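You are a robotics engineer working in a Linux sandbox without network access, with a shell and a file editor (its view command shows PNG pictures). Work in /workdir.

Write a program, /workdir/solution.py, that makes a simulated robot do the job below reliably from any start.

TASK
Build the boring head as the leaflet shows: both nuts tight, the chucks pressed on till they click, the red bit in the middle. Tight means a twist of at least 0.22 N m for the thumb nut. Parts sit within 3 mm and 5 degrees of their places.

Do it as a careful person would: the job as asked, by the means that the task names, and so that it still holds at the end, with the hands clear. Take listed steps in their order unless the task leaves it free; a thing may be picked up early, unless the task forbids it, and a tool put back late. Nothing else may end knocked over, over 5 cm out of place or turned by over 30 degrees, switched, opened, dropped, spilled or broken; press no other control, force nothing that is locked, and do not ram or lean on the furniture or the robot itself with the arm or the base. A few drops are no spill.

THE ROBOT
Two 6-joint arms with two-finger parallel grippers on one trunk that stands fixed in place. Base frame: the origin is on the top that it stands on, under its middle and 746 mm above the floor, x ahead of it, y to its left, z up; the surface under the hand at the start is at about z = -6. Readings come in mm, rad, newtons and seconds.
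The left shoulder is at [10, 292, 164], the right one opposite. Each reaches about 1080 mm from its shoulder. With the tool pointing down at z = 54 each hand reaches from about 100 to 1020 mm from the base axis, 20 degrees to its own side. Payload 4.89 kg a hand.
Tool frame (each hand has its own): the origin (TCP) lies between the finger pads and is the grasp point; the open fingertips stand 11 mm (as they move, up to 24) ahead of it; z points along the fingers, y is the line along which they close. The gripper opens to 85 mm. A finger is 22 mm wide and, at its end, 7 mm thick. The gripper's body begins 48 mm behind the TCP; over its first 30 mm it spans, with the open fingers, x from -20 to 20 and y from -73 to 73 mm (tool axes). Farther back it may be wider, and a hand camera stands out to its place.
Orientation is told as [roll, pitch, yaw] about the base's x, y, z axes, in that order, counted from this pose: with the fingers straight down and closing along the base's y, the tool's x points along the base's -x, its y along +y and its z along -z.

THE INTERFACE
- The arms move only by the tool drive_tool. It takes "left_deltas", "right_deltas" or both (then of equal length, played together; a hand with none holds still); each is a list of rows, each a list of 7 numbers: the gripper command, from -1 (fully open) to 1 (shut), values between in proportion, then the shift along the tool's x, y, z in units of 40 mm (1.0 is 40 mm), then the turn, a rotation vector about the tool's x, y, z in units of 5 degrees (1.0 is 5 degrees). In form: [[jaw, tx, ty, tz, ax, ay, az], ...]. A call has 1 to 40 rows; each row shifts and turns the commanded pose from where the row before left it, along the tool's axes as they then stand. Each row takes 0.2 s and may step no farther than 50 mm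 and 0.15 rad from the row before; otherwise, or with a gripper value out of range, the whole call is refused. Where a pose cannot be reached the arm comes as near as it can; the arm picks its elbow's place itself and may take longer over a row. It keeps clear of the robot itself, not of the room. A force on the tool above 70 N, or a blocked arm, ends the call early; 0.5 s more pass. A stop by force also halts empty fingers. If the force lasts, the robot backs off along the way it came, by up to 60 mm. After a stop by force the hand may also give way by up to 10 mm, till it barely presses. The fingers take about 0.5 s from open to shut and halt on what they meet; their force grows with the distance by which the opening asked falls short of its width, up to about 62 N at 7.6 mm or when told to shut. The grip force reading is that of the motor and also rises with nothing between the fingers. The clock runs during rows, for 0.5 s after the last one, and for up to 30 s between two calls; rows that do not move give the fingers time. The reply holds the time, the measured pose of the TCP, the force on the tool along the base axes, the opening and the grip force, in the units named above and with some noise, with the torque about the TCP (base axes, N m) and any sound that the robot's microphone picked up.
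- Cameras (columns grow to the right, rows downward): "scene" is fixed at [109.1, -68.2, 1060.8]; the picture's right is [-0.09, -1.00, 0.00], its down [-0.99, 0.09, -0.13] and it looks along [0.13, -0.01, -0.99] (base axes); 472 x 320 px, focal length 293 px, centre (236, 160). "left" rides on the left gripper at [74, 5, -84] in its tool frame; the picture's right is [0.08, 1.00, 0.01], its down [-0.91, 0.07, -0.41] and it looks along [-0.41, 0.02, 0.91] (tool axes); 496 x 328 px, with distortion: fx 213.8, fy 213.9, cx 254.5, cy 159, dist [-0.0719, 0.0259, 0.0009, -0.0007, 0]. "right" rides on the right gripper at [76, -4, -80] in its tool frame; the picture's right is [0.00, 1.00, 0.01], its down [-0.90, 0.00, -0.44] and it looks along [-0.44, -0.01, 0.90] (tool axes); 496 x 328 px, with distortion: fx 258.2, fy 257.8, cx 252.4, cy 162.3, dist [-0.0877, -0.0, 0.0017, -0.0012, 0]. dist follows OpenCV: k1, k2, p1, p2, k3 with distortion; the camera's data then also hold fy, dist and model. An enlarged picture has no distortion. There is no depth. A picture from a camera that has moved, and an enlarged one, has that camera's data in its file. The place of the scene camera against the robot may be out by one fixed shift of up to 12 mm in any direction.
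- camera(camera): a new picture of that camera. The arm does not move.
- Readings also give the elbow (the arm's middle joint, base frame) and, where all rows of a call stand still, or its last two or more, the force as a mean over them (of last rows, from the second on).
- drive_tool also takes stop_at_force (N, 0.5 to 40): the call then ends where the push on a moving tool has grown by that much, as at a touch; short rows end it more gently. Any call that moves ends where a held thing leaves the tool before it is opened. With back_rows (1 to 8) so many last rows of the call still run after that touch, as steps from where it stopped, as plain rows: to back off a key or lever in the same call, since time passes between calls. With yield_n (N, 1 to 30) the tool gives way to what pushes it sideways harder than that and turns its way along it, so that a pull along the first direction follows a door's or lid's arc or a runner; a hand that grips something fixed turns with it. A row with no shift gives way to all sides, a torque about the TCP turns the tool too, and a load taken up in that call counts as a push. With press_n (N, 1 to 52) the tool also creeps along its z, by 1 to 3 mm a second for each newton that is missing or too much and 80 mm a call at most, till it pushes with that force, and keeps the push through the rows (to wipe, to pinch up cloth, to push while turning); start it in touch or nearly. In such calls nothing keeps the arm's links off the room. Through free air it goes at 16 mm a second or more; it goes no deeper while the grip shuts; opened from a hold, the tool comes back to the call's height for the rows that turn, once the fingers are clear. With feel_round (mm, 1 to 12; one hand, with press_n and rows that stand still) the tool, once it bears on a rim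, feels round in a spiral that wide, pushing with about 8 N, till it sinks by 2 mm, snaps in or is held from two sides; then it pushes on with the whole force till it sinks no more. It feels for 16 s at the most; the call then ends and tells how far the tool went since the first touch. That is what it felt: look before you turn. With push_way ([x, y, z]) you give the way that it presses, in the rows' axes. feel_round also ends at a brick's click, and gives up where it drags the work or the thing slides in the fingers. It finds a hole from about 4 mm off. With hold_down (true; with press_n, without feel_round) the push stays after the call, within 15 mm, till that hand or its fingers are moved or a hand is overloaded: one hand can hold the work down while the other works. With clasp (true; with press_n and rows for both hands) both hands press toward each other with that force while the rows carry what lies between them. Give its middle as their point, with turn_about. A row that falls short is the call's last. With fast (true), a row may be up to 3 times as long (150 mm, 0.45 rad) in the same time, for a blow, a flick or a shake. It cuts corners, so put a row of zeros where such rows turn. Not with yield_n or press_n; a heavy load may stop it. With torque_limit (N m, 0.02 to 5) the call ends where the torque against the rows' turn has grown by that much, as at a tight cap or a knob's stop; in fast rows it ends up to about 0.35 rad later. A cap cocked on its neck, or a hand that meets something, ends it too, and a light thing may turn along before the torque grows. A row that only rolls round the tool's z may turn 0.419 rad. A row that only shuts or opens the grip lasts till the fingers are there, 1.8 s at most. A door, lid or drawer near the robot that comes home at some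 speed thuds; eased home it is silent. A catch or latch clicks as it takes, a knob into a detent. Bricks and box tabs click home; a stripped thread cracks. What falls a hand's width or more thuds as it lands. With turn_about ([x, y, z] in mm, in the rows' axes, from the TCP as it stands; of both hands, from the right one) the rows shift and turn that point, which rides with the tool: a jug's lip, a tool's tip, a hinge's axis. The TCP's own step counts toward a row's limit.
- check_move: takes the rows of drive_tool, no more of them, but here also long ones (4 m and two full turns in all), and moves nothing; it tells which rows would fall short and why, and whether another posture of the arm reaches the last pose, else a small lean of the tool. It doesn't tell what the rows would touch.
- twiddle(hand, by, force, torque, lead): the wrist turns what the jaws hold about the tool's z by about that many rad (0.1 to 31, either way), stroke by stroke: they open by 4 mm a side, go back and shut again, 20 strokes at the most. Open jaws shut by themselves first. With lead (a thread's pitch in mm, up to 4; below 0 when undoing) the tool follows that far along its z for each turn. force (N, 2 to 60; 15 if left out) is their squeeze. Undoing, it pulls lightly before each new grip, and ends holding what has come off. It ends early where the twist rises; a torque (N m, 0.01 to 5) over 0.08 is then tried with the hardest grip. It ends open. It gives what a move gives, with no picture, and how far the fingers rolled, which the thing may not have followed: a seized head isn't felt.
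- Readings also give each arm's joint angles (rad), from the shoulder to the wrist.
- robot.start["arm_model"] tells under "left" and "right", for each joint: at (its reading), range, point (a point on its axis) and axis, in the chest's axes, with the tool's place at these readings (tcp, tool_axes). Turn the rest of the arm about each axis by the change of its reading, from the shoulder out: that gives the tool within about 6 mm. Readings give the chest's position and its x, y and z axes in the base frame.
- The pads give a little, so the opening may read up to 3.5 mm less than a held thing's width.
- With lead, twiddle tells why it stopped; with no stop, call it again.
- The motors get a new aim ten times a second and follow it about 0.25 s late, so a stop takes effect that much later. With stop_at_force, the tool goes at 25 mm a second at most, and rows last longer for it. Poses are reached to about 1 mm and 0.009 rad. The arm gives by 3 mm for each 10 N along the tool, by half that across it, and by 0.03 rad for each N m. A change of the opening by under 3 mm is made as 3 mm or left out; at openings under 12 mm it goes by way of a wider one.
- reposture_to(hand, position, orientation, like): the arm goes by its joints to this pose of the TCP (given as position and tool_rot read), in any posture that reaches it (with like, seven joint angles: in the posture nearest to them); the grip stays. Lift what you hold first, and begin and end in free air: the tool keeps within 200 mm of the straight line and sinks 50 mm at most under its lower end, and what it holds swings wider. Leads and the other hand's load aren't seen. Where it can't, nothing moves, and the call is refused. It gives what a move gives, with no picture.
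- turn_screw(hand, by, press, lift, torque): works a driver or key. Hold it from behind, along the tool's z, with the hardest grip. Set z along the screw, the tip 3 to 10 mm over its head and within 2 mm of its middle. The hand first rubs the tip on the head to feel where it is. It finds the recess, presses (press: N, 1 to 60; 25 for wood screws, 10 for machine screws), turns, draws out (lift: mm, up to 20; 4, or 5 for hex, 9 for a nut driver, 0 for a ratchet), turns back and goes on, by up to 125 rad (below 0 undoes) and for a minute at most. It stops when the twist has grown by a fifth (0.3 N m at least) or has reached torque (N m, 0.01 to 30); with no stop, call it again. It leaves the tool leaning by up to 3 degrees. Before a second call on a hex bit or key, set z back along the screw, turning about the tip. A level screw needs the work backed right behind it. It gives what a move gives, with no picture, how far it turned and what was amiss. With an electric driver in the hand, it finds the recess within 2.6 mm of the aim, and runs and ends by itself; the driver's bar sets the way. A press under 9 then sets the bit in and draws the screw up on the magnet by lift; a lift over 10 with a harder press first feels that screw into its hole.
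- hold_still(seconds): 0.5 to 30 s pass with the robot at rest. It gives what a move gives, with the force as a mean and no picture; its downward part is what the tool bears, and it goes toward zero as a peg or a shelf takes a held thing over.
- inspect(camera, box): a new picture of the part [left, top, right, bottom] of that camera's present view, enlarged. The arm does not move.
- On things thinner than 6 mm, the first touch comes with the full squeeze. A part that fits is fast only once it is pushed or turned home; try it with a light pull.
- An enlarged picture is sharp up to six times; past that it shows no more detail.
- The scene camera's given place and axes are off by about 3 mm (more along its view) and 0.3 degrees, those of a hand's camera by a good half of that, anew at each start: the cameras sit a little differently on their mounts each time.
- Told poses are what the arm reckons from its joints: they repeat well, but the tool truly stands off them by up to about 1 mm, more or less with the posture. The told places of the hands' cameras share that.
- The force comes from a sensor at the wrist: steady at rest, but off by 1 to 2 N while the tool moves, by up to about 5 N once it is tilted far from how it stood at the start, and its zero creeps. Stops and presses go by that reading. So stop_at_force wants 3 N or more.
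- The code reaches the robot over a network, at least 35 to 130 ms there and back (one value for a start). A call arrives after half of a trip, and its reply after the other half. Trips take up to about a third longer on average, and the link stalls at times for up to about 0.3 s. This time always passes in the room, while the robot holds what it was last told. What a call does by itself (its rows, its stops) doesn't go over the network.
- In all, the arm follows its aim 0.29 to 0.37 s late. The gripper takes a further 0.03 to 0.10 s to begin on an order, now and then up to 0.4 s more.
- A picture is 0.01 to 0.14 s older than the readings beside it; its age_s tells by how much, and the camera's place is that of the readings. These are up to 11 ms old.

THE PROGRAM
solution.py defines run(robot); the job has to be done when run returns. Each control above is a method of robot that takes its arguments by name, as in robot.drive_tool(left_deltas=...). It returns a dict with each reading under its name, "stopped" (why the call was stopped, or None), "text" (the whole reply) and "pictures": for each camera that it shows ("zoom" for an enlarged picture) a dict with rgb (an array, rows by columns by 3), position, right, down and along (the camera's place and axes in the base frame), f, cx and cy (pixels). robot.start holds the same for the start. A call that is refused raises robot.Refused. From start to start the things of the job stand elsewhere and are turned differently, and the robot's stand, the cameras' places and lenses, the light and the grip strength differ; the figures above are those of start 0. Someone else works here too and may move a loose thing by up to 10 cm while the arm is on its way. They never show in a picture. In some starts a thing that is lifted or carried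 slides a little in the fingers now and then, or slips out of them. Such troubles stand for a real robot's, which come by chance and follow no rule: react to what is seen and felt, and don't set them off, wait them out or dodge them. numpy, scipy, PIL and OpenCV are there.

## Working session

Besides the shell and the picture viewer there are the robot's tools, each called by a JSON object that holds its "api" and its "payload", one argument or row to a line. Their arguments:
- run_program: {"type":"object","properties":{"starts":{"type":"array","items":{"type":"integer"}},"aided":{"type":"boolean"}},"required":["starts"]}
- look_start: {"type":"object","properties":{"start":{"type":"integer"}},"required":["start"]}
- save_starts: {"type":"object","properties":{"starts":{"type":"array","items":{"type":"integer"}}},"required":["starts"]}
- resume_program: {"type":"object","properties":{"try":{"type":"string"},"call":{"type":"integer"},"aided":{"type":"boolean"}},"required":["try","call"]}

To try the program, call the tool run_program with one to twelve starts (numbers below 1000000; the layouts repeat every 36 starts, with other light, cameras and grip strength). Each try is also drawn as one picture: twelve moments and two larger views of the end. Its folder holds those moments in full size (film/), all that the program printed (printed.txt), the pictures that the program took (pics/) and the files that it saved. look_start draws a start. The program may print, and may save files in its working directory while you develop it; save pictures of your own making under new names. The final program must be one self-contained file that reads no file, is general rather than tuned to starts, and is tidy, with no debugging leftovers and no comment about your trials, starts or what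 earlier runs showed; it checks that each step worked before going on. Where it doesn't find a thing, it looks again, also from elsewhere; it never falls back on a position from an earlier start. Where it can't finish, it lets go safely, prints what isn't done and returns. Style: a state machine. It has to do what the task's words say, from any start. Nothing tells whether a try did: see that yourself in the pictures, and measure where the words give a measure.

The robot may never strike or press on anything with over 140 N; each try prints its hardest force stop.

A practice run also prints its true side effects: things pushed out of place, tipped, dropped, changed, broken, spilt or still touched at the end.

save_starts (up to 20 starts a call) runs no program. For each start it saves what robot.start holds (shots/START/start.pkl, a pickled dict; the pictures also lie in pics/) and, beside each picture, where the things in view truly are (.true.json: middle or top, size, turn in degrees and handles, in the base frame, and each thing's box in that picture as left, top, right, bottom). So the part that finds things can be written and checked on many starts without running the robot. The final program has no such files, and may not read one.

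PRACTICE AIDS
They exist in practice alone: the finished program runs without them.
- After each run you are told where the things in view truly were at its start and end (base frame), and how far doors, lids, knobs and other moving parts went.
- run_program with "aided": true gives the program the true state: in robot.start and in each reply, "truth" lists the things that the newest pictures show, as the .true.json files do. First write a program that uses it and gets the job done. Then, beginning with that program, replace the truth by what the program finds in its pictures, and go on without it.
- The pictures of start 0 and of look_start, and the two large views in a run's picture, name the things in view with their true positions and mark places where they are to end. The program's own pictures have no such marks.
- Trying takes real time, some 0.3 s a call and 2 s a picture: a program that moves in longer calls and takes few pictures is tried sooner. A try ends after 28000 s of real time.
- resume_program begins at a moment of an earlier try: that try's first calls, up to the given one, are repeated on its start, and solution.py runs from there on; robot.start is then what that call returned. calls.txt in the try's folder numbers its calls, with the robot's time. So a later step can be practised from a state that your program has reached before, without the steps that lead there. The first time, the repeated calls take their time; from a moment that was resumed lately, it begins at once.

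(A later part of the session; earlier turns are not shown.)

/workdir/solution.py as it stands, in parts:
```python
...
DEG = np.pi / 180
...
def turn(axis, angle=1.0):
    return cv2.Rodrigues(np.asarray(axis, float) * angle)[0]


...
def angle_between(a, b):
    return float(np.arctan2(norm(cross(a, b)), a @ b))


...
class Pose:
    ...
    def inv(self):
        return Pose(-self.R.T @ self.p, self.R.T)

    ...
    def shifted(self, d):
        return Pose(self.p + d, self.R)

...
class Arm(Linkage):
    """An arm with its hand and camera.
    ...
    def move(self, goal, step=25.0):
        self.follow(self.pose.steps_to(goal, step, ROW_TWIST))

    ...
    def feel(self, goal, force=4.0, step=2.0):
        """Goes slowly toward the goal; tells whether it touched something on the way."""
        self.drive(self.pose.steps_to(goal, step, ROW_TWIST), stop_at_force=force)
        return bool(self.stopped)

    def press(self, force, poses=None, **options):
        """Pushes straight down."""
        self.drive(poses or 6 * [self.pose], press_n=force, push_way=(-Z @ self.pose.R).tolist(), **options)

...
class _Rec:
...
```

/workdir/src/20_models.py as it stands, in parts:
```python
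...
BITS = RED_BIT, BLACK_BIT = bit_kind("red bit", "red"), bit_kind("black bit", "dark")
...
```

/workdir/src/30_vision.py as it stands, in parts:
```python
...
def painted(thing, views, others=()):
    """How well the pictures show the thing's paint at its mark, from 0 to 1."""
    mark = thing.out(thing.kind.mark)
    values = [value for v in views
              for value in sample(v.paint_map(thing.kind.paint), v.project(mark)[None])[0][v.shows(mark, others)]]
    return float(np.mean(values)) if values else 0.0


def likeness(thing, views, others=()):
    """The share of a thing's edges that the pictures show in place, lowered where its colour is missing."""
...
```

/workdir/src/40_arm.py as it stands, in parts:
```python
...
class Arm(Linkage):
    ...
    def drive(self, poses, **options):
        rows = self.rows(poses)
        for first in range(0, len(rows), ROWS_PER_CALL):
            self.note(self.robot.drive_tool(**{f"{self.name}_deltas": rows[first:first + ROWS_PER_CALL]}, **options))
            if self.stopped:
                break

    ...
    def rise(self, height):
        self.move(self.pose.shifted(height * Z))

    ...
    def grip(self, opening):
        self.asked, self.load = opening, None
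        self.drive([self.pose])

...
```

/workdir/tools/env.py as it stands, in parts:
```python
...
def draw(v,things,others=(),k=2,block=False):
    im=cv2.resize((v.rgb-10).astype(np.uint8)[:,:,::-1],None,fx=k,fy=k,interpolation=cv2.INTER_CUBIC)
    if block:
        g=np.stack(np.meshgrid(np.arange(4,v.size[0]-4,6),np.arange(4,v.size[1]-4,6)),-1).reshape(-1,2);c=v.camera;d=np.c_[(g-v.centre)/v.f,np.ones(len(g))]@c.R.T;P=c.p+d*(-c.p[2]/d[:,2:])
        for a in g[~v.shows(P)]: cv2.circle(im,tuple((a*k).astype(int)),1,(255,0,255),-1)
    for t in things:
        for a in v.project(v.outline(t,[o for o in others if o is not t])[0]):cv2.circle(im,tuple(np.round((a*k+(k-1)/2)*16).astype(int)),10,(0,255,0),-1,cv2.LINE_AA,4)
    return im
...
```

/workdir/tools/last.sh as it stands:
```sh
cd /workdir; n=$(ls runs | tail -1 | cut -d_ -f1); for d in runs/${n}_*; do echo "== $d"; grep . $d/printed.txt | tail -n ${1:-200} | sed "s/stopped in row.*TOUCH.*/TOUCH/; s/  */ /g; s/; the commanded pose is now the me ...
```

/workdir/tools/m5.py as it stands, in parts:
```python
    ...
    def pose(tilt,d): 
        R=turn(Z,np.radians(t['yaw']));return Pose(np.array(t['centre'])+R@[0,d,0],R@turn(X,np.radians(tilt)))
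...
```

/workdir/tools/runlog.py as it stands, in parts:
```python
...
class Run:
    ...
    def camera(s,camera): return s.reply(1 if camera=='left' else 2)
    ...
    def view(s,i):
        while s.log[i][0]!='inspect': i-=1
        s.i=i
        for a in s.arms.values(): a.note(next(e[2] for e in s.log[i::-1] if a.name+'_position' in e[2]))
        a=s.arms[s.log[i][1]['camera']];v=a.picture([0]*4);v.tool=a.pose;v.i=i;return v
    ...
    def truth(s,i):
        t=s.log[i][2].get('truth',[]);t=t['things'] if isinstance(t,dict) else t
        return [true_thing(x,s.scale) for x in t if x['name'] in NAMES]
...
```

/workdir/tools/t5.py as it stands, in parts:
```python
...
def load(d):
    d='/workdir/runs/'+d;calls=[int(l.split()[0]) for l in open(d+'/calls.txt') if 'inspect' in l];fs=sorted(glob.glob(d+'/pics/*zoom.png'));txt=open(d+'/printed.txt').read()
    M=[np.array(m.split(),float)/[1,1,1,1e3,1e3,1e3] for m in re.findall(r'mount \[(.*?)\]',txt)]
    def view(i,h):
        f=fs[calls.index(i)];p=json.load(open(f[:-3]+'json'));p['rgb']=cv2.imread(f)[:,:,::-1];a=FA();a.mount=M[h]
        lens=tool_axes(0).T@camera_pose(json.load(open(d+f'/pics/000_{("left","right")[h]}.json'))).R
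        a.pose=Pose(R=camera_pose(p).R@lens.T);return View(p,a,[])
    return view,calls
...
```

```bash
cd /workdir && grep . runs/015_start2/printed.txt | sed "s/  */ /g" | cut -c1-200 | awk '/The bearing at \+3/{f=1} f' | grep -vE "CHOOSE|plans|confirm" | head -75;  echo =====; grep . runs/015_start10/printed.txt | sed "s/  */ /g" | cut -c1-200 | awk '/The bearing at \+4/{f=1} /The cover at/{f=0} f' | grep -vE "CHOOSE|plans|confirm|inhand|PICK|EXAM" | head -70
```

```text
The bearing at +38 mm is seated.
 checked TRUE[0.5 0.1 0.2] t0
260s #180 >EXAMINE l spindle
263s #183 >PICK l spindle
266s #186 >PICK l spindle
 #189 dr stop_5 p[110.3 131.6 45.4] F[0 0 0] o23.1 
 inhand spindle 0.62 [-0.1 -0.6 0.1] rot [ 0.1 -0.4 1.1] TRUE[ 0.8 0.3 -0.5] t0
275s #192 >INSERT l spindle
 inhand spindle 0.62 [ 0.1 0. -0. ] rot [ 0. -0.4 0.5] TRUE[ 0.5 0.2 -0.3] t0
 #197 dr stop_8 p[306.5 -20.3 69.3] F[0 0 1] o9.2 TOUCH 
 foot-home spindle [0.3 0.3 0.9]
284s #198 >FASTEN l spindle
 #203 dr stop_4 p[307.1 -21.2 99.7] F[ 0 -1 1] o0.0 TOUCH 
 #204 dr press52 p[309. -22.6 99.6] F[-5 4 52] o0.0 
 touch +0.53
294s #205 >CHECK l spindle
 fit check spindle 0.78 [306.7 -20.4 46.1] t0 y-9 moved [0.3 0.4 0.6]
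The spindle at -38 mm is seated.
 checked TRUE[0.6 0.8 0.5] t0
295s #207 >EXAMINE l spindle
298s #210 >PICK l spindle
300s #213 >PICK l spindle
 #216 dr stop_5 p[128.7 196.7 48.8] F[0 0 0] o23.5 
 inhand spindle 0.69 [-0.2 -0.2 0.2] rot [ 0. -0.2 -0.2] TRUE[-0.2 -0.3 -0.7] t0
309s #219 >INSERT l spindle
 inhand spindle 0.67 [-0.1 -0.2 0.4] rot [-0. -0.1 -0.2] TRUE[-0.2 0.3 -0.6] t0
 #224 dr stop_8 p[318.2 16. 79. ] F[ 0 -1 1] o9.2 TOUCH 
 #225 dr press8 feel_4 p[319.4 16.9 76.8] F[ 3 -6 6] o9.2 [': [1.1, 1.0, -2.4]']
 #226 dr stop_10 p[319.2 16.9 76.8] F[ 2 -2 1] o9.2 TOUCH 
 #227 dr stop_30 p[319.3 17.2 75.2] F[ 2 -2 2] o9.2 TOUCH 
 foot-home spindle [1.4 0.8 3.6]
338s #228 >FASTEN l spindle
 #233 dr stop_4 p[312.9 16.4 102.7] F[ 0 -1 1] o0.0 TOUCH 
 #234 dr press52 p[315. 14.2 101.8] F[-6 4 53] o0.0 
 touch +2.73
 #239 dr stop_4 p[312.2 16.5 102.2] F[ 0 -1 1] o0.0 TOUCH 
 #240 dr press52 p[314.7 14.8 101.9] F[-4 4 52] o0.0 
 touch +2.83
 #245 dr stop_4 p[312.8 16.1 102.2] F[ 0 -1 1] o0.0 TOUCH 
 #246 dr press52 p[314.7 14.5 101.8] F[-5 5 52] o0.0 
 touch +2.73
FASTEN: the spindle stays 2.7 mm proud
365s #247 >RECOVER l spindle
368s #249 >EXAMINE l spindle
381s #254 >PICK r spindle
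383s #257 >PICK r spindle
 #260 dr stop_5 p[315.5 15. 71.3] F[-1 -1 0] o23.9 
 inhand spindle 0.61 [ 0.1 -0.3 -0.5] rot [-0. 0.1 0.6] TRUE[-0.2 0.5 -0.9] t5
392s #263 >INSERT r spindle
 inhand spindle 0.63 [-0.4 -0.1 0.1] rot [ 0. -0.4 -0.4] TRUE[-0.1 0.3 -0.2] t0
 #268 dr stop_8 p[311.8 17.1 72.3] F[-1 -1 1] o9.2 TOUCH 
 #269 dr stop_30 p[312.7 17.1 71.1] F[0 0 1] o9.2 TOUCH 
 foot-home spindle [0.7 0.5 3.3]
401s #270 >FASTEN r spindle
 #275 dr stop_4 p[312.5 16.5 101.6] F[-1 0 0] o0.0 TOUCH 
 #276 dr press52 p[314.3 19.3 100.8] F[-4 -4 50] o0.0 
 touch +1.73
 #281 dr stop_4 p[312.1 17.1 100.9] F[-1 -1 1] o0.0 TOUCH 
 #282 dr press52 p[314.4 19. 101. ] F[-6 -4 51] o0.0 
 touch +1.93
 #287 dr stop_4 p[312.6 16.3 101. ] F[-1 -1 0] o0.0 TOUCH 
 #288 dr press52 p[315.2 18.4 100.9] F[-5 -5 50] o0.0 
 touch +1.83
FASTEN: the spindle stays 1.8 mm proud
427s #289 >RECOVER r spindle
430s #291 >EXAMINE r spindle
440s #296 >SEARCH l spindle
 found spindle 0.56 [543.6 416.6 18.5] t37 y-155 LACKS []
442s #302 >EXAMINE l spindle
448s #305 >PICK l spindle
452s #308 >PICK l spindle
 #311 dr stop_5 p[530.7 411.6 37.8] F[1 0 0] o23.9 
 inhand spindle 0.66 [-0. -0. 1.4] rot [-0.1 -0.1 0.3] TRUE[ 0.2 -0.2 -0.4] t37
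461s #314 >INSERT l spindle
 inhand spindle 0.65 [-0.1 -0. 0.9] rot [-0. -0.8 0.6] TRUE[-0.3 0.2 -0.9] t0
=====
The bearing at +41 mm is seated.
 checked TRUE[-0.3 -0.5 0.4] t0
 #219 dr stop_5 p[124. 70. 49.8] F[0 0 0] o24.8 
341s #222 >INSERT l spindle
 #227 dr stop_8 p[265. -16.4 84.2] F[0 0 0] o10.0 TOUCH 
 #228 dr press8 feel_4 p[264.7 -18. 81.9] F[0 0 0] o10.0 SANK [': [-0.3, -1.4, -1.9]']
 #229 dr stop_10 p[264.7 -18.1 81.9] F[0 1 0] o10.0 TOUCH 
 #230 dr stop_30 p[265. -18.1 79.7] F[0 1 2] o10.0 TOUCH 
 foot-home spindle [ 0.1 -0.4 4.4]
360s #231 >FASTEN l spindle
 #236 dr stop_4 p[264.4 -16.4 113.7] F[0 1 1] o0.0 TOUCH 
 #237 dr press52 p[267.5 -18.8 112.2] F[-1 2 50] o0.0 
 touch +3.29
 #242 dr stop_4 p[265.3 -16.4 112.5] F[0 0 1] o0.0 TOUCH 
 #243 dr press52 p[267. -18.3 112.1] F[-3 5 52] o0.0 
 touch +3.19
 #248 dr stop_4 p[264.7 -16.7 112.5] F[0 0 1] o0.0 TOUCH 
 #249 dr press52 p[266.1 -19.1 112.1] F[-4 4 51] o0.0 
 touch +3.19
FASTEN: the spindle stays 3.2 mm proud
386s #250 >RECOVER l spindle
 #263 dr stop_5 p[267.5 -20.4 78.1] F[0 0 0] o24.4 
416s #266 >INSERT r spindle
 #271 dr stop_8 p[265.6 -16.2 79.5] F[0 0 1] o10.4 TOUCH 
 #272 dr stop_30 p[265.6 -16.5 78.1] F[0 1 1] o10.4 TOUCH 
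 foot-home spindle [0.3 0.1 3. ]
425s #273 >FASTEN r spindle
 #278 dr stop_4 p[265.5 -15.1 112.4] F[0 0 1] o0.0 TOUCH 
 #279 dr press52 p[267.5 -12.7 110.1] F[-1 0 49] o0.0 
 touch +0.79
434s #280 >CHECK r spindle
 fit check spindle 0.64 [265.2 -15.8 53.5] t0 y35 moved [0.5 0.3 0.9]
The spindle at -41 mm is seated.
 checked TRUE[1.3 1.1 1.4] t3
 #293 dr stop_5 p[190.4 293.8 54. ] F[0 0 0] o24.0 
460s #296 >INSERT l spindle
 #301 dr stop_8 p[256.7 19.2 80. ] F[1 1 0] o10.0 TOUCH 
 foot-home spindle [0.6 0.3 1.3]
469s #302 >FASTEN l spindle
 #307 dr stop_4 p[255.4 24.8 109.3] F[1 0 0] o0.0 TOUCH 
 #308 dr press52 p[256.7 23. 109.3] F[-4 6 52] o0.0 
 touch +0.39
479s #309 >CHECK l spindle
 fit check spindle 0.77 [255.7 24.3 52.8] t0 y-20 moved [0.2 0.1 0.2]
The spindle at +0 mm is seated.
 checked TRUE[ 0.5 -0.2 0.4] t0
 #320 dr stop_5 p[387.6 375. 50.4] F[0 0 0] o24.8 
496s #323 >INSERT l spindle
 #328 dr stop_8 p[246.9 63.8 84.5] F[1 0 0] o10.0 TOUCH 
 #329 dr press8 feel_4 p[247.7 65.4 81.4] F[-3 7 10] o10.0 [': [1.0, 1.5, -3.2]']
 #330 dr stop_10 p[247.7 65.1 81.3] F[-1 3 2] o10.0 TOUCH 
 #331 dr stop_30 p[247.7 64.9 80.1] F[-1 3 4] o10.0 TOUCH 
 foot-home spindle [1.1 1.7 4.3]
526s #332 >FASTEN l spindle
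 #337 dr stop_4 p[246.7 64.4 113.7] F[0 0 1] o0.0 TOUCH 
 #338 dr press52 p[249.1 61. 112.5] F[-2 0 50] o0.0 
 touch +3.59
 #343 dr stop_4 p[247. 64.5 112.8] F[0 0 0] o0.0 TOUCH 
 #344 dr press52 p[248.3 61.8 112.2] F[-5 2 51] o0.0 
 touch +3.29
 #349 dr stop_4 p[246.4 64.7 112.6] F[0 0 1] o0.0 TOUCH 
 #350 dr press52 p[247.9 62.6 112.1] F[-5 5 52] o0.0 
 touch +3.19
FASTEN: the spindle stays 3.2 mm proud
551s #351 >RECOVER l spindle
 #364 dr stop_5 p[250.5 62.5 78.9] F[0 0 0] o24.8 
579s #367 >INSERT r spindle
 #372 dr stop_8 p[246.8 64.6 79.7] F[-1 0 0] o10.0 TOUCH 
 #373 dr stop_30 p[247. 65.2 78.6] F[0 1 1] o10.0 TOUCH 
 foot-home spindle [0. 0.4 3.2]
```

```bash
cd /workdir && sed -n '222,232p' runs/015_start10/calls.txt | cut -c1-200; ls exp | tr '\n' ' '; grep . runs/015_start10/printed.txt | sed "s/  */ /g" | cut -c1-220 | grep -E "mount|fit calib|touch" | head -8;  grep . runs/015_start10/printed.txt | sed "s/  */ /g" | cut -c1-220 | grep -B8 -A3 "#227 "; grep . runs/015_start10/printed.txt | sed "s/  */ /g" | cut -c1-220 | grep -B6 -A6 "arm near"
```

```text
222 340.7 s drive_tool
223 340.8 s check_move
224 343.1 s drive_tool
225 343.1 s inspect
226 344.2 s drive_tool
227 346.6 s drive_tool
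228 355.4 s drive_tool
229 356.8 s drive_tool
230 359.0 s drive_tool
231 360.1 s drive_tool
232 361.6 s drive_tool
e1.py e2.py e3.py e4.py e5.py e6.py e7.py lib0.py  fit calibrate housing 0.87 [255.5 24.2 36.5] t0 y103 moved [0.1 1.7 0.4]
 touch -0.60
 mount [-0.7 0.8 0.6 0.6 3.9 0.6] offset [0. 0. 0.] s 1.0332 [255.5 24.2 -5.4]
 fit calibrate housing 0.82 [255.8 24.5 33.9] t0 y103 moved [ 0.3 0.4 -2. ]
 touch +2.44
 fit calibrate leaflet 0.75 [559.9 143.2 119.1] t60 y-171 moved [-0.8 0.2 0.1]
 fit calibrate stand 0.81 [242.7 298.1 4.9] t0 y-77 moved [-1.4 0.2 -0.1]
 fit calibrate rack 0.61 [ 363.9 -228.5 8.7] t0 y103 moved [-0.3 0.7 0.1]
 plans 15 0.2s 1.3 (10, 30, 0, 0) o24 True
 confirm True spindle 0.79 [124. 70.7 27. ] t0 y8 moved [-0. 0. -0.] TRUE[ 0. 0.3 -0. ] t0
332s #216 >PICK l spindle
 plans 15 0.2s 1.1 (10, 30, 0, 0) o24 True
 #219 dr stop_5 p[124. 70. 49.8] F[0 0 0] o24.8 
 inhand spindle 0.54 [-0.1 0.2 -1.4] rot [ 0.4 0.2 -0.5] TRUE[ 0. -0.7 -0. ] t0
341s #222 >INSERT l spindle
 inhand spindle 0.59 [-0.1 0. -1.1] rot [0. 0. 0.4] TRUE[-0.6 -0.1 0.5] t0
 #227 dr stop_8 p[265. -16.4 84.2] F[0 0 0] o10.0 TOUCH 
 #228 dr press8 feel_4 p[264.7 -18. 81.9] F[0 0 0] o10.0 SANK [': [-0.3, -1.4, -1.9]']
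 #229 dr stop_10 p[264.7 -18.1 81.9] F[0 1 0] o10.0 TOUCH 
 #230 dr stop_30 p[265. -18.1 79.7] F[0 1 2] o10.0 TOUCH 
 inhand chuck 0.73 [-0.5 0.1 0.2] rot [0. 0.1 0.7] TRUE[ 0.8 -0.1 -0.4] t93
 #526 dr stop_4 p[123.6 151.6 20.2] F[0 1 0] o47.6 TOUCH 
1065s #528 >CHOOSE r chuck
1065s #528 >EXAMINE r chuck
 plans 20 0.8s 35.8 (18, 30, 90, 7) o33 False
 plans 24 0.9s 36.0 (18, 30, 90, 7) o33 False
 #530 dr p[123.6 151.8 115.1] F[ 0 0 -1] o85.2 the arm was blocked (arm near the other arm) ['stops so far: 1']
EXAMINE: the right hand did not get where it was sent (stopped in row 3 (left hand): the arm was blocked (arm near the other arm); the commanded pose is now the measured one)
1068s #530 >RECOVER l chuck
 #531 dr p[378.4 316.6 404.2] F[0 1 0] o84.8 ['stops so far: 1']
 #532 dr p[378.4 316.6 404.1] F[1 0 0] o84.8 ['stops so far: 1']
1070s #532 >CHOOSE l chuck
1070s #532 >EXAMINE l chuck
 plans 20 0.8s 35.8 (18, 30, 90, 7) o33 False
```

```bash
cd /workdir && cat > /tmp/a.py <<'E'
exec(open('/workdir/tools/runlog.py').read())
ims=[]
r=Run('015_start2')
for i in (254,257,296):
    v=r.view(i);ims.append(draw(v,[]))
r=Run('015_start6')
for i in (623,645,660):
    v=r.view(i);T=[t for t in r.truth(660) if t.kind in BITS];ims.append(draw(v,T));print([(t.kind.name,likeness(t,[v]),painted(t,[v])) for t in T], v.camera.p)
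cv2.imwrite('out/a.png',np.vstack([np.hstack([cv2.resize(i,(660,436)) for i in ims[k:k+3]]) for k in (0,3)]))
E
python3 /tmp/a.py
```

```text
[('red bit', np.float64(0.5220815697408133), 1.0), ('black bit', np.float64(0.5976522276372522), 0.8982824683189392)] [ 286.3  -246.4   220.65]
[('red bit', np.float64(0.2793222467248685), 0.0), ('black bit', np.float64(0.4614278055448225), 0.40124592185020447)] [ 272.14 -312.03  220.96]
[('red bit', np.float64(0.29951461720786327), 0.0), ('black bit', np.float64(0.515148389043584), 0.41672253608703613)] [ 270.64 -311.43  220.56]
```

View /workdir/out/a.png

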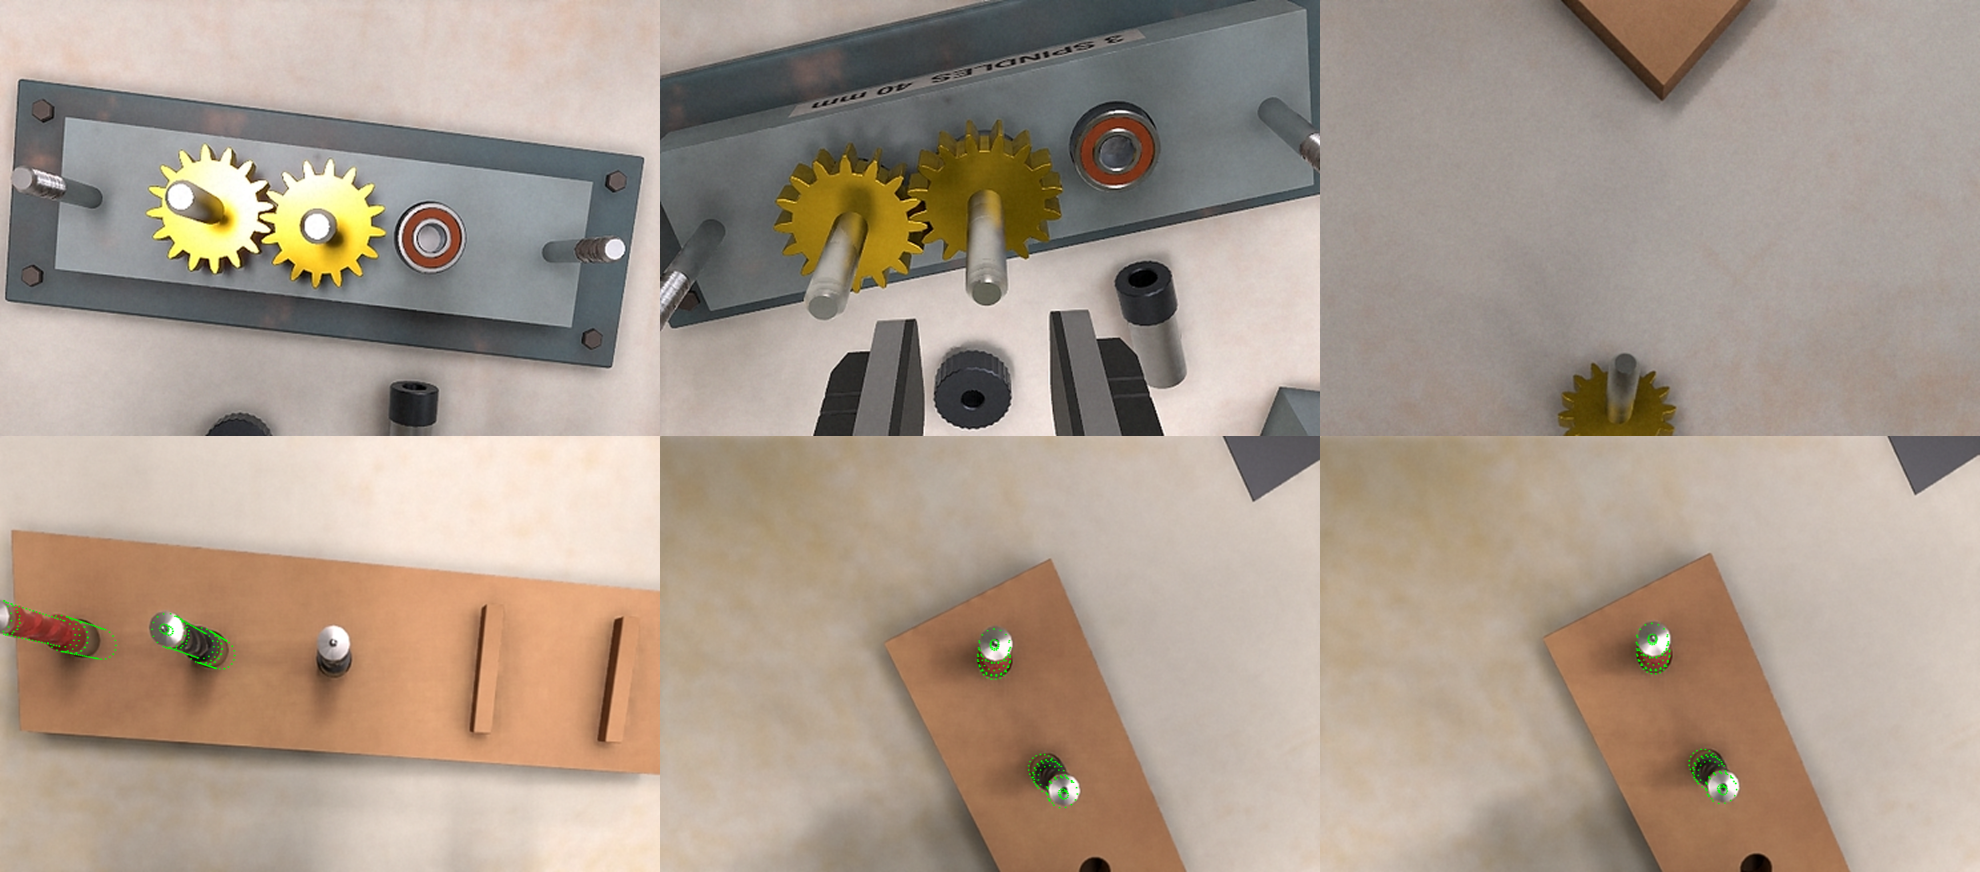

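```bash
cd /workdir && cat > tools/exp.sh <<'E'
cd /workdir; cat src/*.py exp/$1.py > solution.py; python3 -c "import solution"
E
cat > exp/y1.py <<'E'

def run(robot):
    rec = _Rec(robot)
    a = Arm(rec, 'left', 1); a.asked = 0
    P0 = a.pose
    def tr():
        t = rec.log[-1][2].get('truth') or []
        t = [x for x in (t['things'] if isinstance(t, dict) else t) if x['name'] in ('geared spindle', 'ball bearing') and norm(np.array(x['centre'])[:2] - a.pose.p[:2]) < 10]
        print('      t', rec.t, 'tool tilt', round(angle_between(a.pose.z, -Z) / DEG, 1), 'T', (np.array(rec.log[-1][2]['left_ft_torque'])*1000), [(x['centre'], x['tilt']) for x in t])
    def twist(deg, n):
        axis = Pose(a.pose.p)
        return [axis * Pose(R=turn(Z, deg * DEG * np.sin(t))) * axis.inv() * a.pose for t in np.linspace(0, 2 * np.pi, n + 1)[1:]]
    try:
        for mode in ('yield', 'twist', 'both'):
            for d in ((0, 0), (0.3, 0.5), (1.3, -1)):
                print(mode, d)
                a.move(P0.shifted([*d, 0]))
                a.feel(P0.shifted([*d, -24]), force=5); tr()
                try:
                    if mode == 'yield': a.press(12, 15 * [a.pose], yield_n=1.5)
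                    if mode == 'twist': a.press(12, twist(12, 16))
                    if mode == 'both': a.press(12, twist(12, 16), yield_n=1.5)
                except robot.Refused as e: print('refused', e)
                tr()
                a.feel(a.pose.shifted(25 * Z), force=12); tr()
    except Exception:
        traceback.print_exc(file=sys.stdout)
    print('\n' * 3000)
E
sh tools/exp.sh y1
```

```text
(no output)
```

{"api": "resume_program", "payload": {
  "try": "015_start10",
  "call": 226,
  "aided": true
}}

```text
start 10: the program ran to its end; ended at 438 s after 37 calls; force stops 0; side effects: bh spindle2 is still touched; picture: runs/016_start10/film.png
truly, at the start (base frame, mm): ball bearing middle [334.0, 224.0, 1.0], turned 24.0 degrees; geared spindle middle [387.0, 375.0, 27.0], turned -95.0 degrees; ball bearing middle [242.0, -195.0, 1.0], turned -50.0 degrees; geared spindle middle [187.0, 298.0, 27.0], turned 20.0 degrees; ball bearing middle [186.0, 204.0, 1.0], turned 78.0 degrees; geared spindle middle [124.0, 71.0, 27.0], turned 87.0 degrees; black dowel bit middle [367.0, -238.0, 35.0], turned -77.0 degrees; red dowel bit middle [376.0, -278.0, 35.0], turned -77.0 degrees; black dowel bit middle [386.0, -318.0, 35.0], turned -77.0 degrees; gear cover middle [380.0, -5.0, 10.0], turned -96.0 degrees; thick washer middle [345.0, -142.0, 25.0], turned -77.0 degrees; thick washer middle [356.0, -188.0, 25.0], turned -77.0 degrees; quick chuck middle [468.0, 3.0, 5.0], turned -30.0 degrees; quick chuck middle [76.0, 37.0, 5.0], turned -88.0 degrees; quick chuck middle [452.0, -139.0, 5.0], turned -44.0 degrees; thumb nut middle [134.0, 190.0, 3.0], turned -150.0 degrees
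truly, at the end (base frame, mm): ball bearing middle [246.0, 64.0, 26.0], turned -50.0 degrees; geared spindle middle [387.0, 375.0, 27.0], turned -95.0 degrees; ball bearing middle [256.0, 24.0, 26.0], turned 9.0 degrees; geared spindle middle [187.0, 298.0, 27.0], turned 20.0 degrees; ball bearing middle [264.0, -15.0, 46.0], turned 29.0 degrees; geared spindle middle [265.0, -16.0, 77.0], turned 112.0 degrees; black dowel bit middle [367.0, -238.0, 35.0], turned -77.0 degrees; red dowel bit middle [376.0, -278.0, 35.0], turned -77.0 degrees; black dowel bit middle [386.0, -318.0, 35.0], turned -77.0 degrees; gear cover middle [380.0, -5.0, 10.0], turned -96.0 degrees; thick washer middle [345.0, -142.0, 25.0], turned -77.0 degrees; thick washer middle [356.0, -188.0, 25.0], turned -77.0 degrees; quick chuck middle [468.0, 3.0, 5.0], turned -30.0 degrees; quick chuck middle [76.0, 37.0, 5.0], turned -88.0 degrees; quick chuck middle [452.0, -139.0, 5.0], turned -44.0 degrees; thumb nut middle [134.0, 190.0, 3.0], turned -150.0 degrees
```

```bash
cd /workdir && sh tools/last.sh 100 200
```

```text
== runs/016_start10
yield (0, 0)
 #3 dr stop_5 p[264.7 -16.1 84. ] F[0 0 1] o10.0 TOUCH 
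 t 347.6 tool tilt 0.2 T [-50. -10. 0.] [([264.0, -16.0, 26.0], 0), ([264.0, -16.0, 61.0], 0)]
 #4 dr press12 p[264.7 -15.6 82.5] F[ 0 0 11] o10.0 
 t 351.3 tool tilt 0.3 T [-100. -10. 0.] [([264.0, -16.0, 26.0], 0), ([264.0, -16.0, 60.0], 0)]
 #5 dr stop_12 p[264. -15.6 103. ] F[ 0 0 -1] o10.0 
 t 354.6 tool tilt 0.3 T [-30. 10. 0.] [([264.0, -16.0, 46.0], 1), ([263.0, -16.0, 80.0], 0)]
yield (0.3, 0.5)
 #7 dr stop_5 p[265.5 -15.6 82.5] F[0 0 0] o10.0 TOUCH 
 t 358.1 tool tilt 0.4 T [ 30. -60. 20.] [([265.0, -16.0, 26.0], 0), ([265.0, -16.0, 60.0], 0)]
 #8 dr press12 p[265.4 -15.5 82.3] F[ 0 0 10] o10.0 
 t 361.8 tool tilt 0.3 T [-40. -20. 10.] [([265.0, -16.0, 26.0], 0), ([265.0, -16.0, 60.0], 0)]
 #9 dr stop_12 p[264.7 -15.2 102.7] F[ 0 0 -2] o10.0 
 t 365.1 tool tilt 0.5 T [ 0. 50. 0.] [([264.0, -15.0, 46.0], 0), ([264.0, -15.0, 80.0], 0)]
yield (1.3, -1)
 #11 dr stop_5 p[265.6 -16.9 87.9] F[ 0 0 -1] o10.0 TOUCH 
 t 368.0 tool tilt 0.5 T [-20. 10. 0.] [([265.0, -17.0, 31.0], 1), ([265.0, -17.0, 65.0], 0)]
 #12 dr press12 p[265.7 -16.6 82.3] F[-1 1 10] o10.0 
 t 371.7 tool tilt 0.3 T [-30. 20. 30.] [([265.0, -17.0, 26.0], 0), ([265.0, -17.0, 59.0], 0)]
 #13 dr stop_12 p[264.7 -16.2 101.5] F[ 0 0 -2] o10.0 
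 t 375.0 tool tilt 0.5 T [-10. 60. 0.] [([264.0, -16.0, 45.0], 0), ([264.0, -16.0, 79.0], 0)]
twist (0, 0)
 #15 dr stop_5 p[264.8 -16.3 82. ] F[1 0 1] o10.0 TOUCH 
 t 378.5 tool tilt 0.4 T [ 10. -20. 0.] [([264.0, -16.0, 26.0], 0), ([264.0, -16.0, 59.0], 0)]
 #16 dr press12 p[264.9 -16.5 81.7] F[ 0 0 12] o10.0 
 t 382.3 tool tilt 0.1 T [ 80. 0. -60.] [([265.0, -16.0, 26.0], 0), ([265.0, -17.0, 59.0], 0)]
 #17 dr stop_12 p[264.8 -16.3 101.4] F[ 0 0 -2] o10.0 
 t 385.6 tool tilt 0.2 T [-80. 80. -10.] [([264.0, -16.0, 45.0], 0), ([264.0, -16.0, 79.0], 0)]
twist (0.3, 0.5)
 #19 dr stop_5 p[264.8 -15.8 87.1] F[1 0 0] o10.0 TOUCH 
 t 388.6 tool tilt 0.7 T [-60. 0. 10.] [([264.0, -15.0, 31.0], 3), ([264.0, -16.0, 65.0], 1)]
 #20 dr press12 p[264.8 -16. 81.3] F[ 2 4 11] o10.0 
 t 392.5 tool tilt 0.2 T [ 70. 80. -20.] [([265.0, -16.0, 26.0], 0), ([265.0, -16.0, 59.0], 0)]
 #21 dr stop_12 p[264.5 -15.7 101.3] F[ 0 0 -2] o10.0 
 t 395.8 tool tilt 0.3 T [-30. 40. -10.] [([264.0, -16.0, 46.0], 0), ([264.0, -16.0, 79.0], 0)]
twist (1.3, -1)
 #23 dr stop_5 p[265.7 -16.8 81.3] F[0 0 1] o10.0 TOUCH 
 t 399.3 tool tilt 0.4 T [10. 40. 0.] [([265.0, -17.0, 26.0], 0), ([265.0, -17.0, 59.0], 0)]
 #24 dr press12 p[266.2 -17. 81. ] F[-2 3 10] o10.0 
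 t 403.2 tool tilt 0.7 T [100. 150. -60.] [([265.0, -17.0, 26.0], 0), ([265.0, -17.0, 58.0], 1)]
 #25 dr stop_12 p[266. -17.4 100.8] F[ 1 0 -2] o10.0 
 t 406.5 tool tilt 0.6 T [-50. 100. 10.] [([265.0, -17.0, 46.0], 0), ([266.0, -17.0, 78.0], 1)]
both (0, 0)
 #27 dr stop_5 p[264.2 -16. 87. ] F[0 0 1] o10.0 TOUCH 
 t 409.4 tool tilt 0.3 T [-40. 30. 10.] [([263.0, -16.0, 32.0], 0), ([264.0, -16.0, 64.0], 0)]
 #28 dr press12 p[265.9 -15.8 80.2] F[ 0 0 10] o10.0 
 t 413.3 tool tilt 0.3 T [ 20. 70. -50.] [([265.0, -16.0, 26.0], 0), ([265.0, -16.0, 58.0], 0)]
 #29 dr stop_12 p[265.2 -15.3 100.8] F[ 0 0 -2] o10.0 
 t 416.6 tool tilt 0.3 T [-30. -20. -20.] [([265.0, -15.0, 46.0], 0), ([265.0, -16.0, 78.0], 0)]
both (0.3, 0.5)
 #31 dr stop_5 p[264.2 -15.7 85.9] F[1 0 1] o10.0 TOUCH 
 t 419.7 tool tilt 0.3 T [-10. 50. 10.] [([264.0, -16.0, 32.0], 1), ([264.0, -16.0, 63.0], 0)]
 #32 dr press12 p[265.3 -16.1 80.2] F[ 1 1 11] o10.0 
 t 423.6 tool tilt 0.6 T [-70. 0. -20.] [([265.0, -16.0, 26.0], 0), ([265.0, -16.0, 57.0], 1)]
 #33 dr stop_12 p[264.6 -14.7 100.5] F[ 0 1 -2] o10.0 
 t 426.9 tool tilt 0.6 T [-110. 20. 0.] [([264.0, -15.0, 46.0], 0), ([264.0, -15.0, 78.0], 1)]
both (1.3, -1)
 #35 dr stop_5 p[266.1 -16.9 80.3] F[0 1 1] o10.0 TOUCH 
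 t 430.7 tool tilt 0.5 T [-90. 70. 10.] [([265.0, -16.0, 26.0], 1), ([265.0, -17.0, 58.0], 1)]
 #36 dr press12 p[266.2 -17.5 79.9] F[-1 1 11] o10.0 
 t 434.6 tool tilt 0.9 T [-90. 50. -50.] [([265.0, -17.0, 26.0], 0), ([265.0, -17.0, 57.0], 1)]
 #37 dr stop_12 p[265.5 -16. 99.9] F[ 0 0 -1] o10.0 
 t 437.8 tool tilt 0.9 T [-70. 20. 0.] [([264.0, -15.0, 46.0], 0), ([265.0, -16.0, 77.0], 1)]
```

```bash
cd /workdir && python3 - <<'E'
s=open('exp/y1.py').read()
i=s.index("        for mode in");j=s.index("    except Exception")
s=s[:i]+'''        a.feel(P0.shifted([0, 0, -24]), force=5); tr()
        for f in (20, 30, 40, 50, 50):
            a.press(f, 12 * [a.pose], yield_n=2); tr()
        a.press(50, twist(10, 16), yield_n=2); tr()
        a.grip(19); tr()
        a.rise(60); tr()
'''+s[j:]
open('exp/y2.py','w').write(s)
E
sh tools/exp.sh y2
```

```text
(no output)
```

{"api": "resume_program", "payload": {
  "try": "015_start10",
  "call": 226,
  "aided": true
}}

```text
start 10: the program ran to its end; ended at 369 s after 10 calls; force stops 0; side effects: the hand isn't clear of bh spindle2; picture: runs/017_start10/film.png
truly, at the start (base frame, mm): ball bearing middle [334.0, 224.0, 1.0], turned 24.0 degrees; geared spindle middle [387.0, 375.0, 27.0], turned -95.0 degrees; ball bearing middle [242.0, -195.0, 1.0], turned -50.0 degrees; geared spindle middle [187.0, 298.0, 27.0], turned 20.0 degrees; ball bearing middle [186.0, 204.0, 1.0], turned 78.0 degrees; geared spindle middle [124.0, 71.0, 27.0], turned 87.0 degrees; black dowel bit middle [367.0, -238.0, 35.0], turned -77.0 degrees; red dowel bit middle [376.0, -278.0, 35.0], turned -77.0 degrees; black dowel bit middle [386.0, -318.0, 35.0], turned -77.0 degrees; gear cover middle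 [380.0, -5.0, 10.0], turned -96.0 degrees; thick washer middle [345.0, -142.0, 25.0], turned -77.0 degrees; thick washer middle [356.0, -188.0, 25.0], turned -77.0 degrees; quick chuck middle [468.0, 3.0, 5.0], turned -30.0 degrees; quick chuck middle [76.0, 37.0, 5.0], turned -88.0 degrees; quick chuck middle [452.0, -139.0, 5.0], turned -44.0 degrees; thumb nut middle [134.0, 190.0, 3.0], turned -150.0 degrees
truly, at the end (base frame, mm): ball bearing middle [246.0, 64.0, 26.0], turned -50.0 degrees; geared spindle middle [387.0, 375.0, 27.0], turned -95.0 degrees; ball bearing middle [256.0, 24.0, 26.0], turned 9.0 degrees; geared spindle middle [187.0, 298.0, 27.0], turned 20.0 degrees; ball bearing middle [265.0, -16.0, 26.0], turned 30.0 degrees; geared spindle middle [265.0, -16.0, 53.0], turned 112.0 degrees; black dowel bit middle [367.0, -238.0, 35.0], turned -77.0 degrees; red dowel bit middle [376.0, -278.0, 35.0], turned -77.0 degrees; black dowel bit middle [386.0, -318.0, 35.0], turned -77.0 degrees; gear cover middle [380.0, -5.0, 10.0], turned -96.0 degrees; thick washer middle [345.0, -142.0, 25.0], turned -77.0 degrees; thick washer middle [356.0, -188.0, 25.0], turned -77.0 degrees; quick chuck middle [468.0, 3.0, 5.0], turned -30.0 degrees; quick chuck middle [76.0, 37.0, 5.0], turned -88.0 degrees; quick chuck middle [452.0, -139.0, 5.0], turned -44.0 degrees; thumb nut middle [134.0, 190.0, 3.0], turned -150.0 degrees
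```

```bash
cd /workdir && sh tools/last.sh 100 200
```

```text
== runs/017_start10
 #2 dr stop_5 p[264.7 -16.1 83.8] F[0 0 1] o10.0 TOUCH 
 t 346.6 tool tilt 0.2 T [ 40. -80. 10.] [([264.0, -16.0, 26.0], 0), ([264.0, -16.0, 61.0], 0)]
 #3 dr press20 p[265. -16.3 82.1] F[-1 1 18] o10.0 
 t 349.6 tool tilt 0.3 T [40. 40. 20.] [([264.0, -16.0, 26.0], 0), ([265.0, -16.0, 59.0], 0)]
 #4 dr press30 p[264.8 -16.3 80.3] F[-2 2 30] o10.0 
 t 352.7 tool tilt 0.1 T [50. 50. 20.] [([264.0, -16.0, 26.0], 0), ([265.0, -16.0, 57.0], 0)]
 #5 dr press40 p[265. -16. 77.9] F[-1 0 39] o10.0 
 t 355.7 tool tilt 0.4 T [ 10. 100. 50.] [([264.0, -16.0, 26.0], 0), ([265.0, -16.0, 55.0], 0)]
 #6 dr press50 p[264.9 -16. 68.3] F[-1 3 50] o10.0 
 t 358.8 tool tilt 0.4 T [170. 140. 10.] [([264.0, -16.0, 26.0], 0), ([265.0, -16.0, 53.0], 0)]
 #7 dr press50 p[264.9 -16.1 68.3] F[ 1 0 49] o10.0 
 t 361.8 tool tilt 0.4 T [180. 80. 0.] [([264.0, -16.0, 26.0], 0), ([264.0, -16.0, 53.0], 0)]
 #8 dr press50 p[265.3 -16. 68.2] F[ 1 1 50] o10.0 
 t 365.7 tool tilt 0.2 T [ 60. 90. -240.] [([265.0, -16.0, 26.0], 0), ([265.0, -16.0, 53.0], 0)]
 t 367.7 tool tilt 0.2 T [-20. 50. -10.] [([265.0, -16.0, 26.0], 0), ([265.0, -16.0, 53.0], 0)]
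 t 369.2 tool tilt 0.6 T [-90. -10. -20.] [([265.0, -16.0, 26.0], 0), ([265.0, -16.0, 53.0], 0)]
```

```bash
cd /workdir && python3 - <<'E'
s=open('exp/y1.py').read()
i=s.index("        for mode in");j=s.index("    except Exception")
s=s[:i]+'''        rec.camera(camera='left'); rec.camera(camera='scene')
        a.move(Pose([*P0.p[:2], 107], P0.R))
        for k in range(9):
            a.drive([Pose([*P0.p[:2], 106 - 0.6 * k], P0.R)] * 3); print(a.pose.p, rec.log[-1][2]['left_ft_force'], a.stopped)
            if a.stopped: break
        a.move(P0)
        for k in range(3):
            a.feel(P0.shifted(-31 * Z), step=3); tr()
            a.press(52, yield_n=2); tr()
            a.move(P0)
'''+s[j:]
open('exp/y3.py','w').write(s)
import pickle
log=pickle.load(open('runs/015_start3/log.pkl','rb'))
for i in (279,280,281): print(log[i][0],{k:(v if not isinstance(v,list) else (len(v),v[0])) for k,v in log[i][1].items()}); print(log[i][2]['text'][:700])
E
sh tools/exp.sh y3
```

```text
drive_tool {'left_deltas': (1, [1.0, 0.0, 0.0, 0.0, 0.0, 0.0, 0.0])}
time_s: 400.2
left_position: [323.6, 43.5, 127.0]
left_tool_rot: [-0.003, 0.007, -1.665]
left_ft_force: [0.7, 0.3, -0.9]
left_mean force: [0.49, 0.3, -0.94]
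left_ft_torque: [-0.02, 0.1, -0.02]
left_opening: 0.0
left_grip_force: 53.3
left_joint angles: [0.667, 0.038, 0.0, 2.124, 2.157, 1.574, -0.998]
left_elbow: [69.0, 404.0, 588.9]
right_position: [392.9, -448.8, 403.7]
right_tool_rot: [-0.002, 0.002, -0.085]
right_ft_force: [0.5, 0.0, 0.0]
right_mean force: [0.53, -0.02, -0.11]
right_ft_torque: [0.01, 0.06, -0.01]
right_opening: 85.3
right_grip_force: 0.1
right_joint angles: [-0.497, -0.421, 0.0, 1.749, 1.326, 1.574, -0.412]
right_elbow: [-89.0, -331.0, 552.0]
left joints allow a turn about
drive_tool {'left_deltas': (11, [1.0, 0.0007880426097301551, -0.00017125459363995788, 0.07001559255501703, -0.003125211575334854, -0.007292184649771889, 1.0938285178635639e-05]), 'stop_at_force': 4.0}
time_s: 402.9
left_position: [324.0, 43.5, 103.7]
left_tool_rot: [0.002, -0.005, -1.665]
left_ft_force: [0.7, -0.2, -0.7]
left_ft_torque: [0.06, 0.1, -0.01]
left_opening: 0.0
left_grip_force: 0.1
left_joint angles: [0.661, 0.072, 0.0, 2.166, 2.241, 1.567, -1.002]
left_elbow: [80.2, 396.0, 588.1]
right_position: [393.0, -448.8, 403.7]
right_tool_rot: [-0.002, 0.002, -0.085]
right_ft_force: [0.7, 0.0, -0.1]
right_ft_torque: [-0.01, 0.1, -0.02]
right_opening: 85.3
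right_grip_force: 0.0
right_joint angles: [-0.497, -0.421, 0.0, 1.749, 1.326, 1.574, -0.412]
right_elbow: [-89.0, -331.0, 552.0]
left joints allow a turn about the tool's z of: [1.92, -4.014]
chest position: [0.0, 0.1, 164.2]
chest ax
drive_tool {'left_deltas': (6, [1.0, 0.0, 0.0, 0.0, 0.0, 0.0, 0.0]), 'press_n': 52, 'push_way': (3, 0.004999979166692708)}
time_s: 404.4
left_position: [325.3, 42.3, 104.1]
left_tool_rot: [0.007, -0.004, -1.665]
left_ft_force: [0.3, 0.0, 1.3]
left_mean force: [-2.16, 2.43, 21.17]
left_ft_torque: [0.09, 0.11, 0.0]
left_opening: 0.0
left_grip_force: 0.1
left_joint angles: [0.663, 0.075, 0.0, 2.164, 2.246, 1.571, -1.0]
left_elbow: [81.1, 395.0, 588.0]
right_position: [392.9, -448.8, 403.7]
right_tool_rot: [-0.002, 0.002, -0.085]
right_ft_force: [0.4, 0.2, -0.2]
right_mean force: [0.58, 0.12, -0.05]
right_ft_torque: [-0.02, 0.05, -0.02]
right_opening: 85.3
right_grip_force: 0.0
right_joint angles: [-0.497, -0.421, 0.0, 1.749, 1.326, 1.574, -0.412]
right_elbow: [-89.0, -331.0, 552.0]
left joints allow a turn about th
```

{"api": "resume_program", "payload": {
  "try": "015_start3",
  "call": 279,
  "aided": true
}}

```text
start 3: the program ran to its end; ended at 430 s after 23 calls; force stops 0; side effects: the hand isn't clear of bh spindle1; picture: runs/018_start3/film.png
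truly, at the start (base frame, mm): ball bearing middle [119.0, -40.0, 1.0], turned 82.0 degrees; geared spindle middle [119.0, 140.0, 25.0], turned -59.0 degrees; ball bearing middle [495.0, 78.0, 1.0], turned -82.0 degrees; geared spindle middle [511.0, 203.0, 25.0], turned -1.0 degrees; ball bearing middle [192.0, 102.0, 1.0], turned 140.0 degrees; geared spindle middle [200.0, 162.0, 25.0], turned -16.0 degrees; black dowel bit middle [336.0, -352.0, 33.0], turned -95.0 degrees; red dowel bit middle [340.0, -314.0, 33.0], turned -95.0 degrees; black dowel bit middle [343.0, -276.0, 33.0], turned -95.0 degrees; gear cover middle [443.0, -168.0, 10.0], turned -116.0 degrees; thick washer middle [353.0, -190.0, 23.0], turned -97.0 degrees; thick washer middle [348.0, -229.0, 23.0], turned -95.0 degrees; quick chuck middle [208.0, -157.0, 5.0], turned 143.0 degrees; quick chuck middle [273.0, -139.0, 5.0], turned 131.0 degrees; quick chuck middle [379.0, -508.0, 5.0], turned 167.0 degrees; thumb nut middle [121.0, 57.0, 3.0], turned 129.0 degrees
truly, at the end (base frame, mm): geared spindle middle [320.0, 6.0, 49.0], turned -28.0 degrees; geared spindle middle [323.0, 44.0, 49.0], turned -17.0 degrees; geared spindle middle [316.0, -32.0, 49.0], turned -62.0 degrees; black dowel bit middle [336.0, -352.0, 33.0], turned -95.0 degrees; red dowel bit middle [340.0, -314.0, 33.0], turned -95.0 degrees; black dowel bit middle [343.0, -276.0, 33.0], turned -95.0 degrees; gear cover middle [443.0, -168.0, 10.0], turned -116.0 degrees; thick washer middle [353.0, -190.0, 23.0], turned -97.0 degrees; thick washer middle [348.0, -229.0, 23.0], turned -95.0 degrees; quick chuck middle [208.0, -157.0, 5.0], turned 143.0 degrees; quick chuck middle [273.0, -139.0, 5.0], turned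 131.0 degrees; quick chuck middle [379.0, -508.0, 5.0], turned 167.0 degrees; thumb nut middle [74.0, 114.0, 3.0], turned 130.0 degrees; thumb nut middle [196.0, -63.0, 3.0], turned 147.0 degrees; head leaflet middle [642.0, -62.0, 138.0], turned -93.0 degrees
```

```bash
cd /workdir && sh tools/last.sh 100 200
```

```text
== runs/018_start3
[323.7 43. 105.7] [0.4, -0.1, -0.3] 
[323.8 43. 105.7] [0.4, -0.1, -0.5] 
[324.1 43.9 105. ] [0.3, -0.1, -0.2] 
[323.6 43.2 103.9] [0.6, 0.1, -0.2] 
[323.6 43.2 104. ] [0.6, 0.0, -0.2] 
[323.6 43.3 103.5] [0.3, 0.2, 2.4] 
[323.7 42.1 103.3] [0.7, -0.3, 5.9] 
[323.8 43.6 103.4] [1.4, -0.7, 8.4] 
[324. 43.4 103.4] [-1.2, 1.4, 13.5] 
 #15 dr stop_4 p[323.1 43.2 103.7] F[ 0 0 -1] o0.0 TOUCH 
 t 417.6 tool tilt 0.3 T [-10. 20. 0.] [([323.0, 44.0, 49.0], 0)]
 #16 dr press52 p[323.8 42.4 103.1] F[-6 3 50] o0.0 
 t 419.6 tool tilt 0.6 T [160. 140. 0.] [([323.0, 44.0, 49.0], 0)]
 #18 dr stop_4 p[322.8 44.3 103.5] F[1 0 0] o0.0 TOUCH 
 t 422.0 tool tilt 0.8 T [90. 70. 0.] [([323.0, 44.0, 49.0], 0)]
 #19 dr press52 p[323.7 43.3 103.3] F[-4 3 50] o0.0 
 t 424.0 tool tilt 0.6 T [130. 80. -40.] [([324.0, 43.0, 49.0], 2)]
 #21 dr stop_4 p[322.3 44.2 103.6] F[0 0 0] o0.0 TOUCH 
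 t 426.5 tool tilt 1.0 T [50. 20. 10.] [([323.0, 44.0, 49.0], 0)]
 #22 dr press52 p[324.1 42.5 103.3] F[-5 3 52] o0.0 
 t 428.4 tool tilt 0.4 T [ 90. 110. 30.] [([324.0, 43.0, 49.0], 3)]
```

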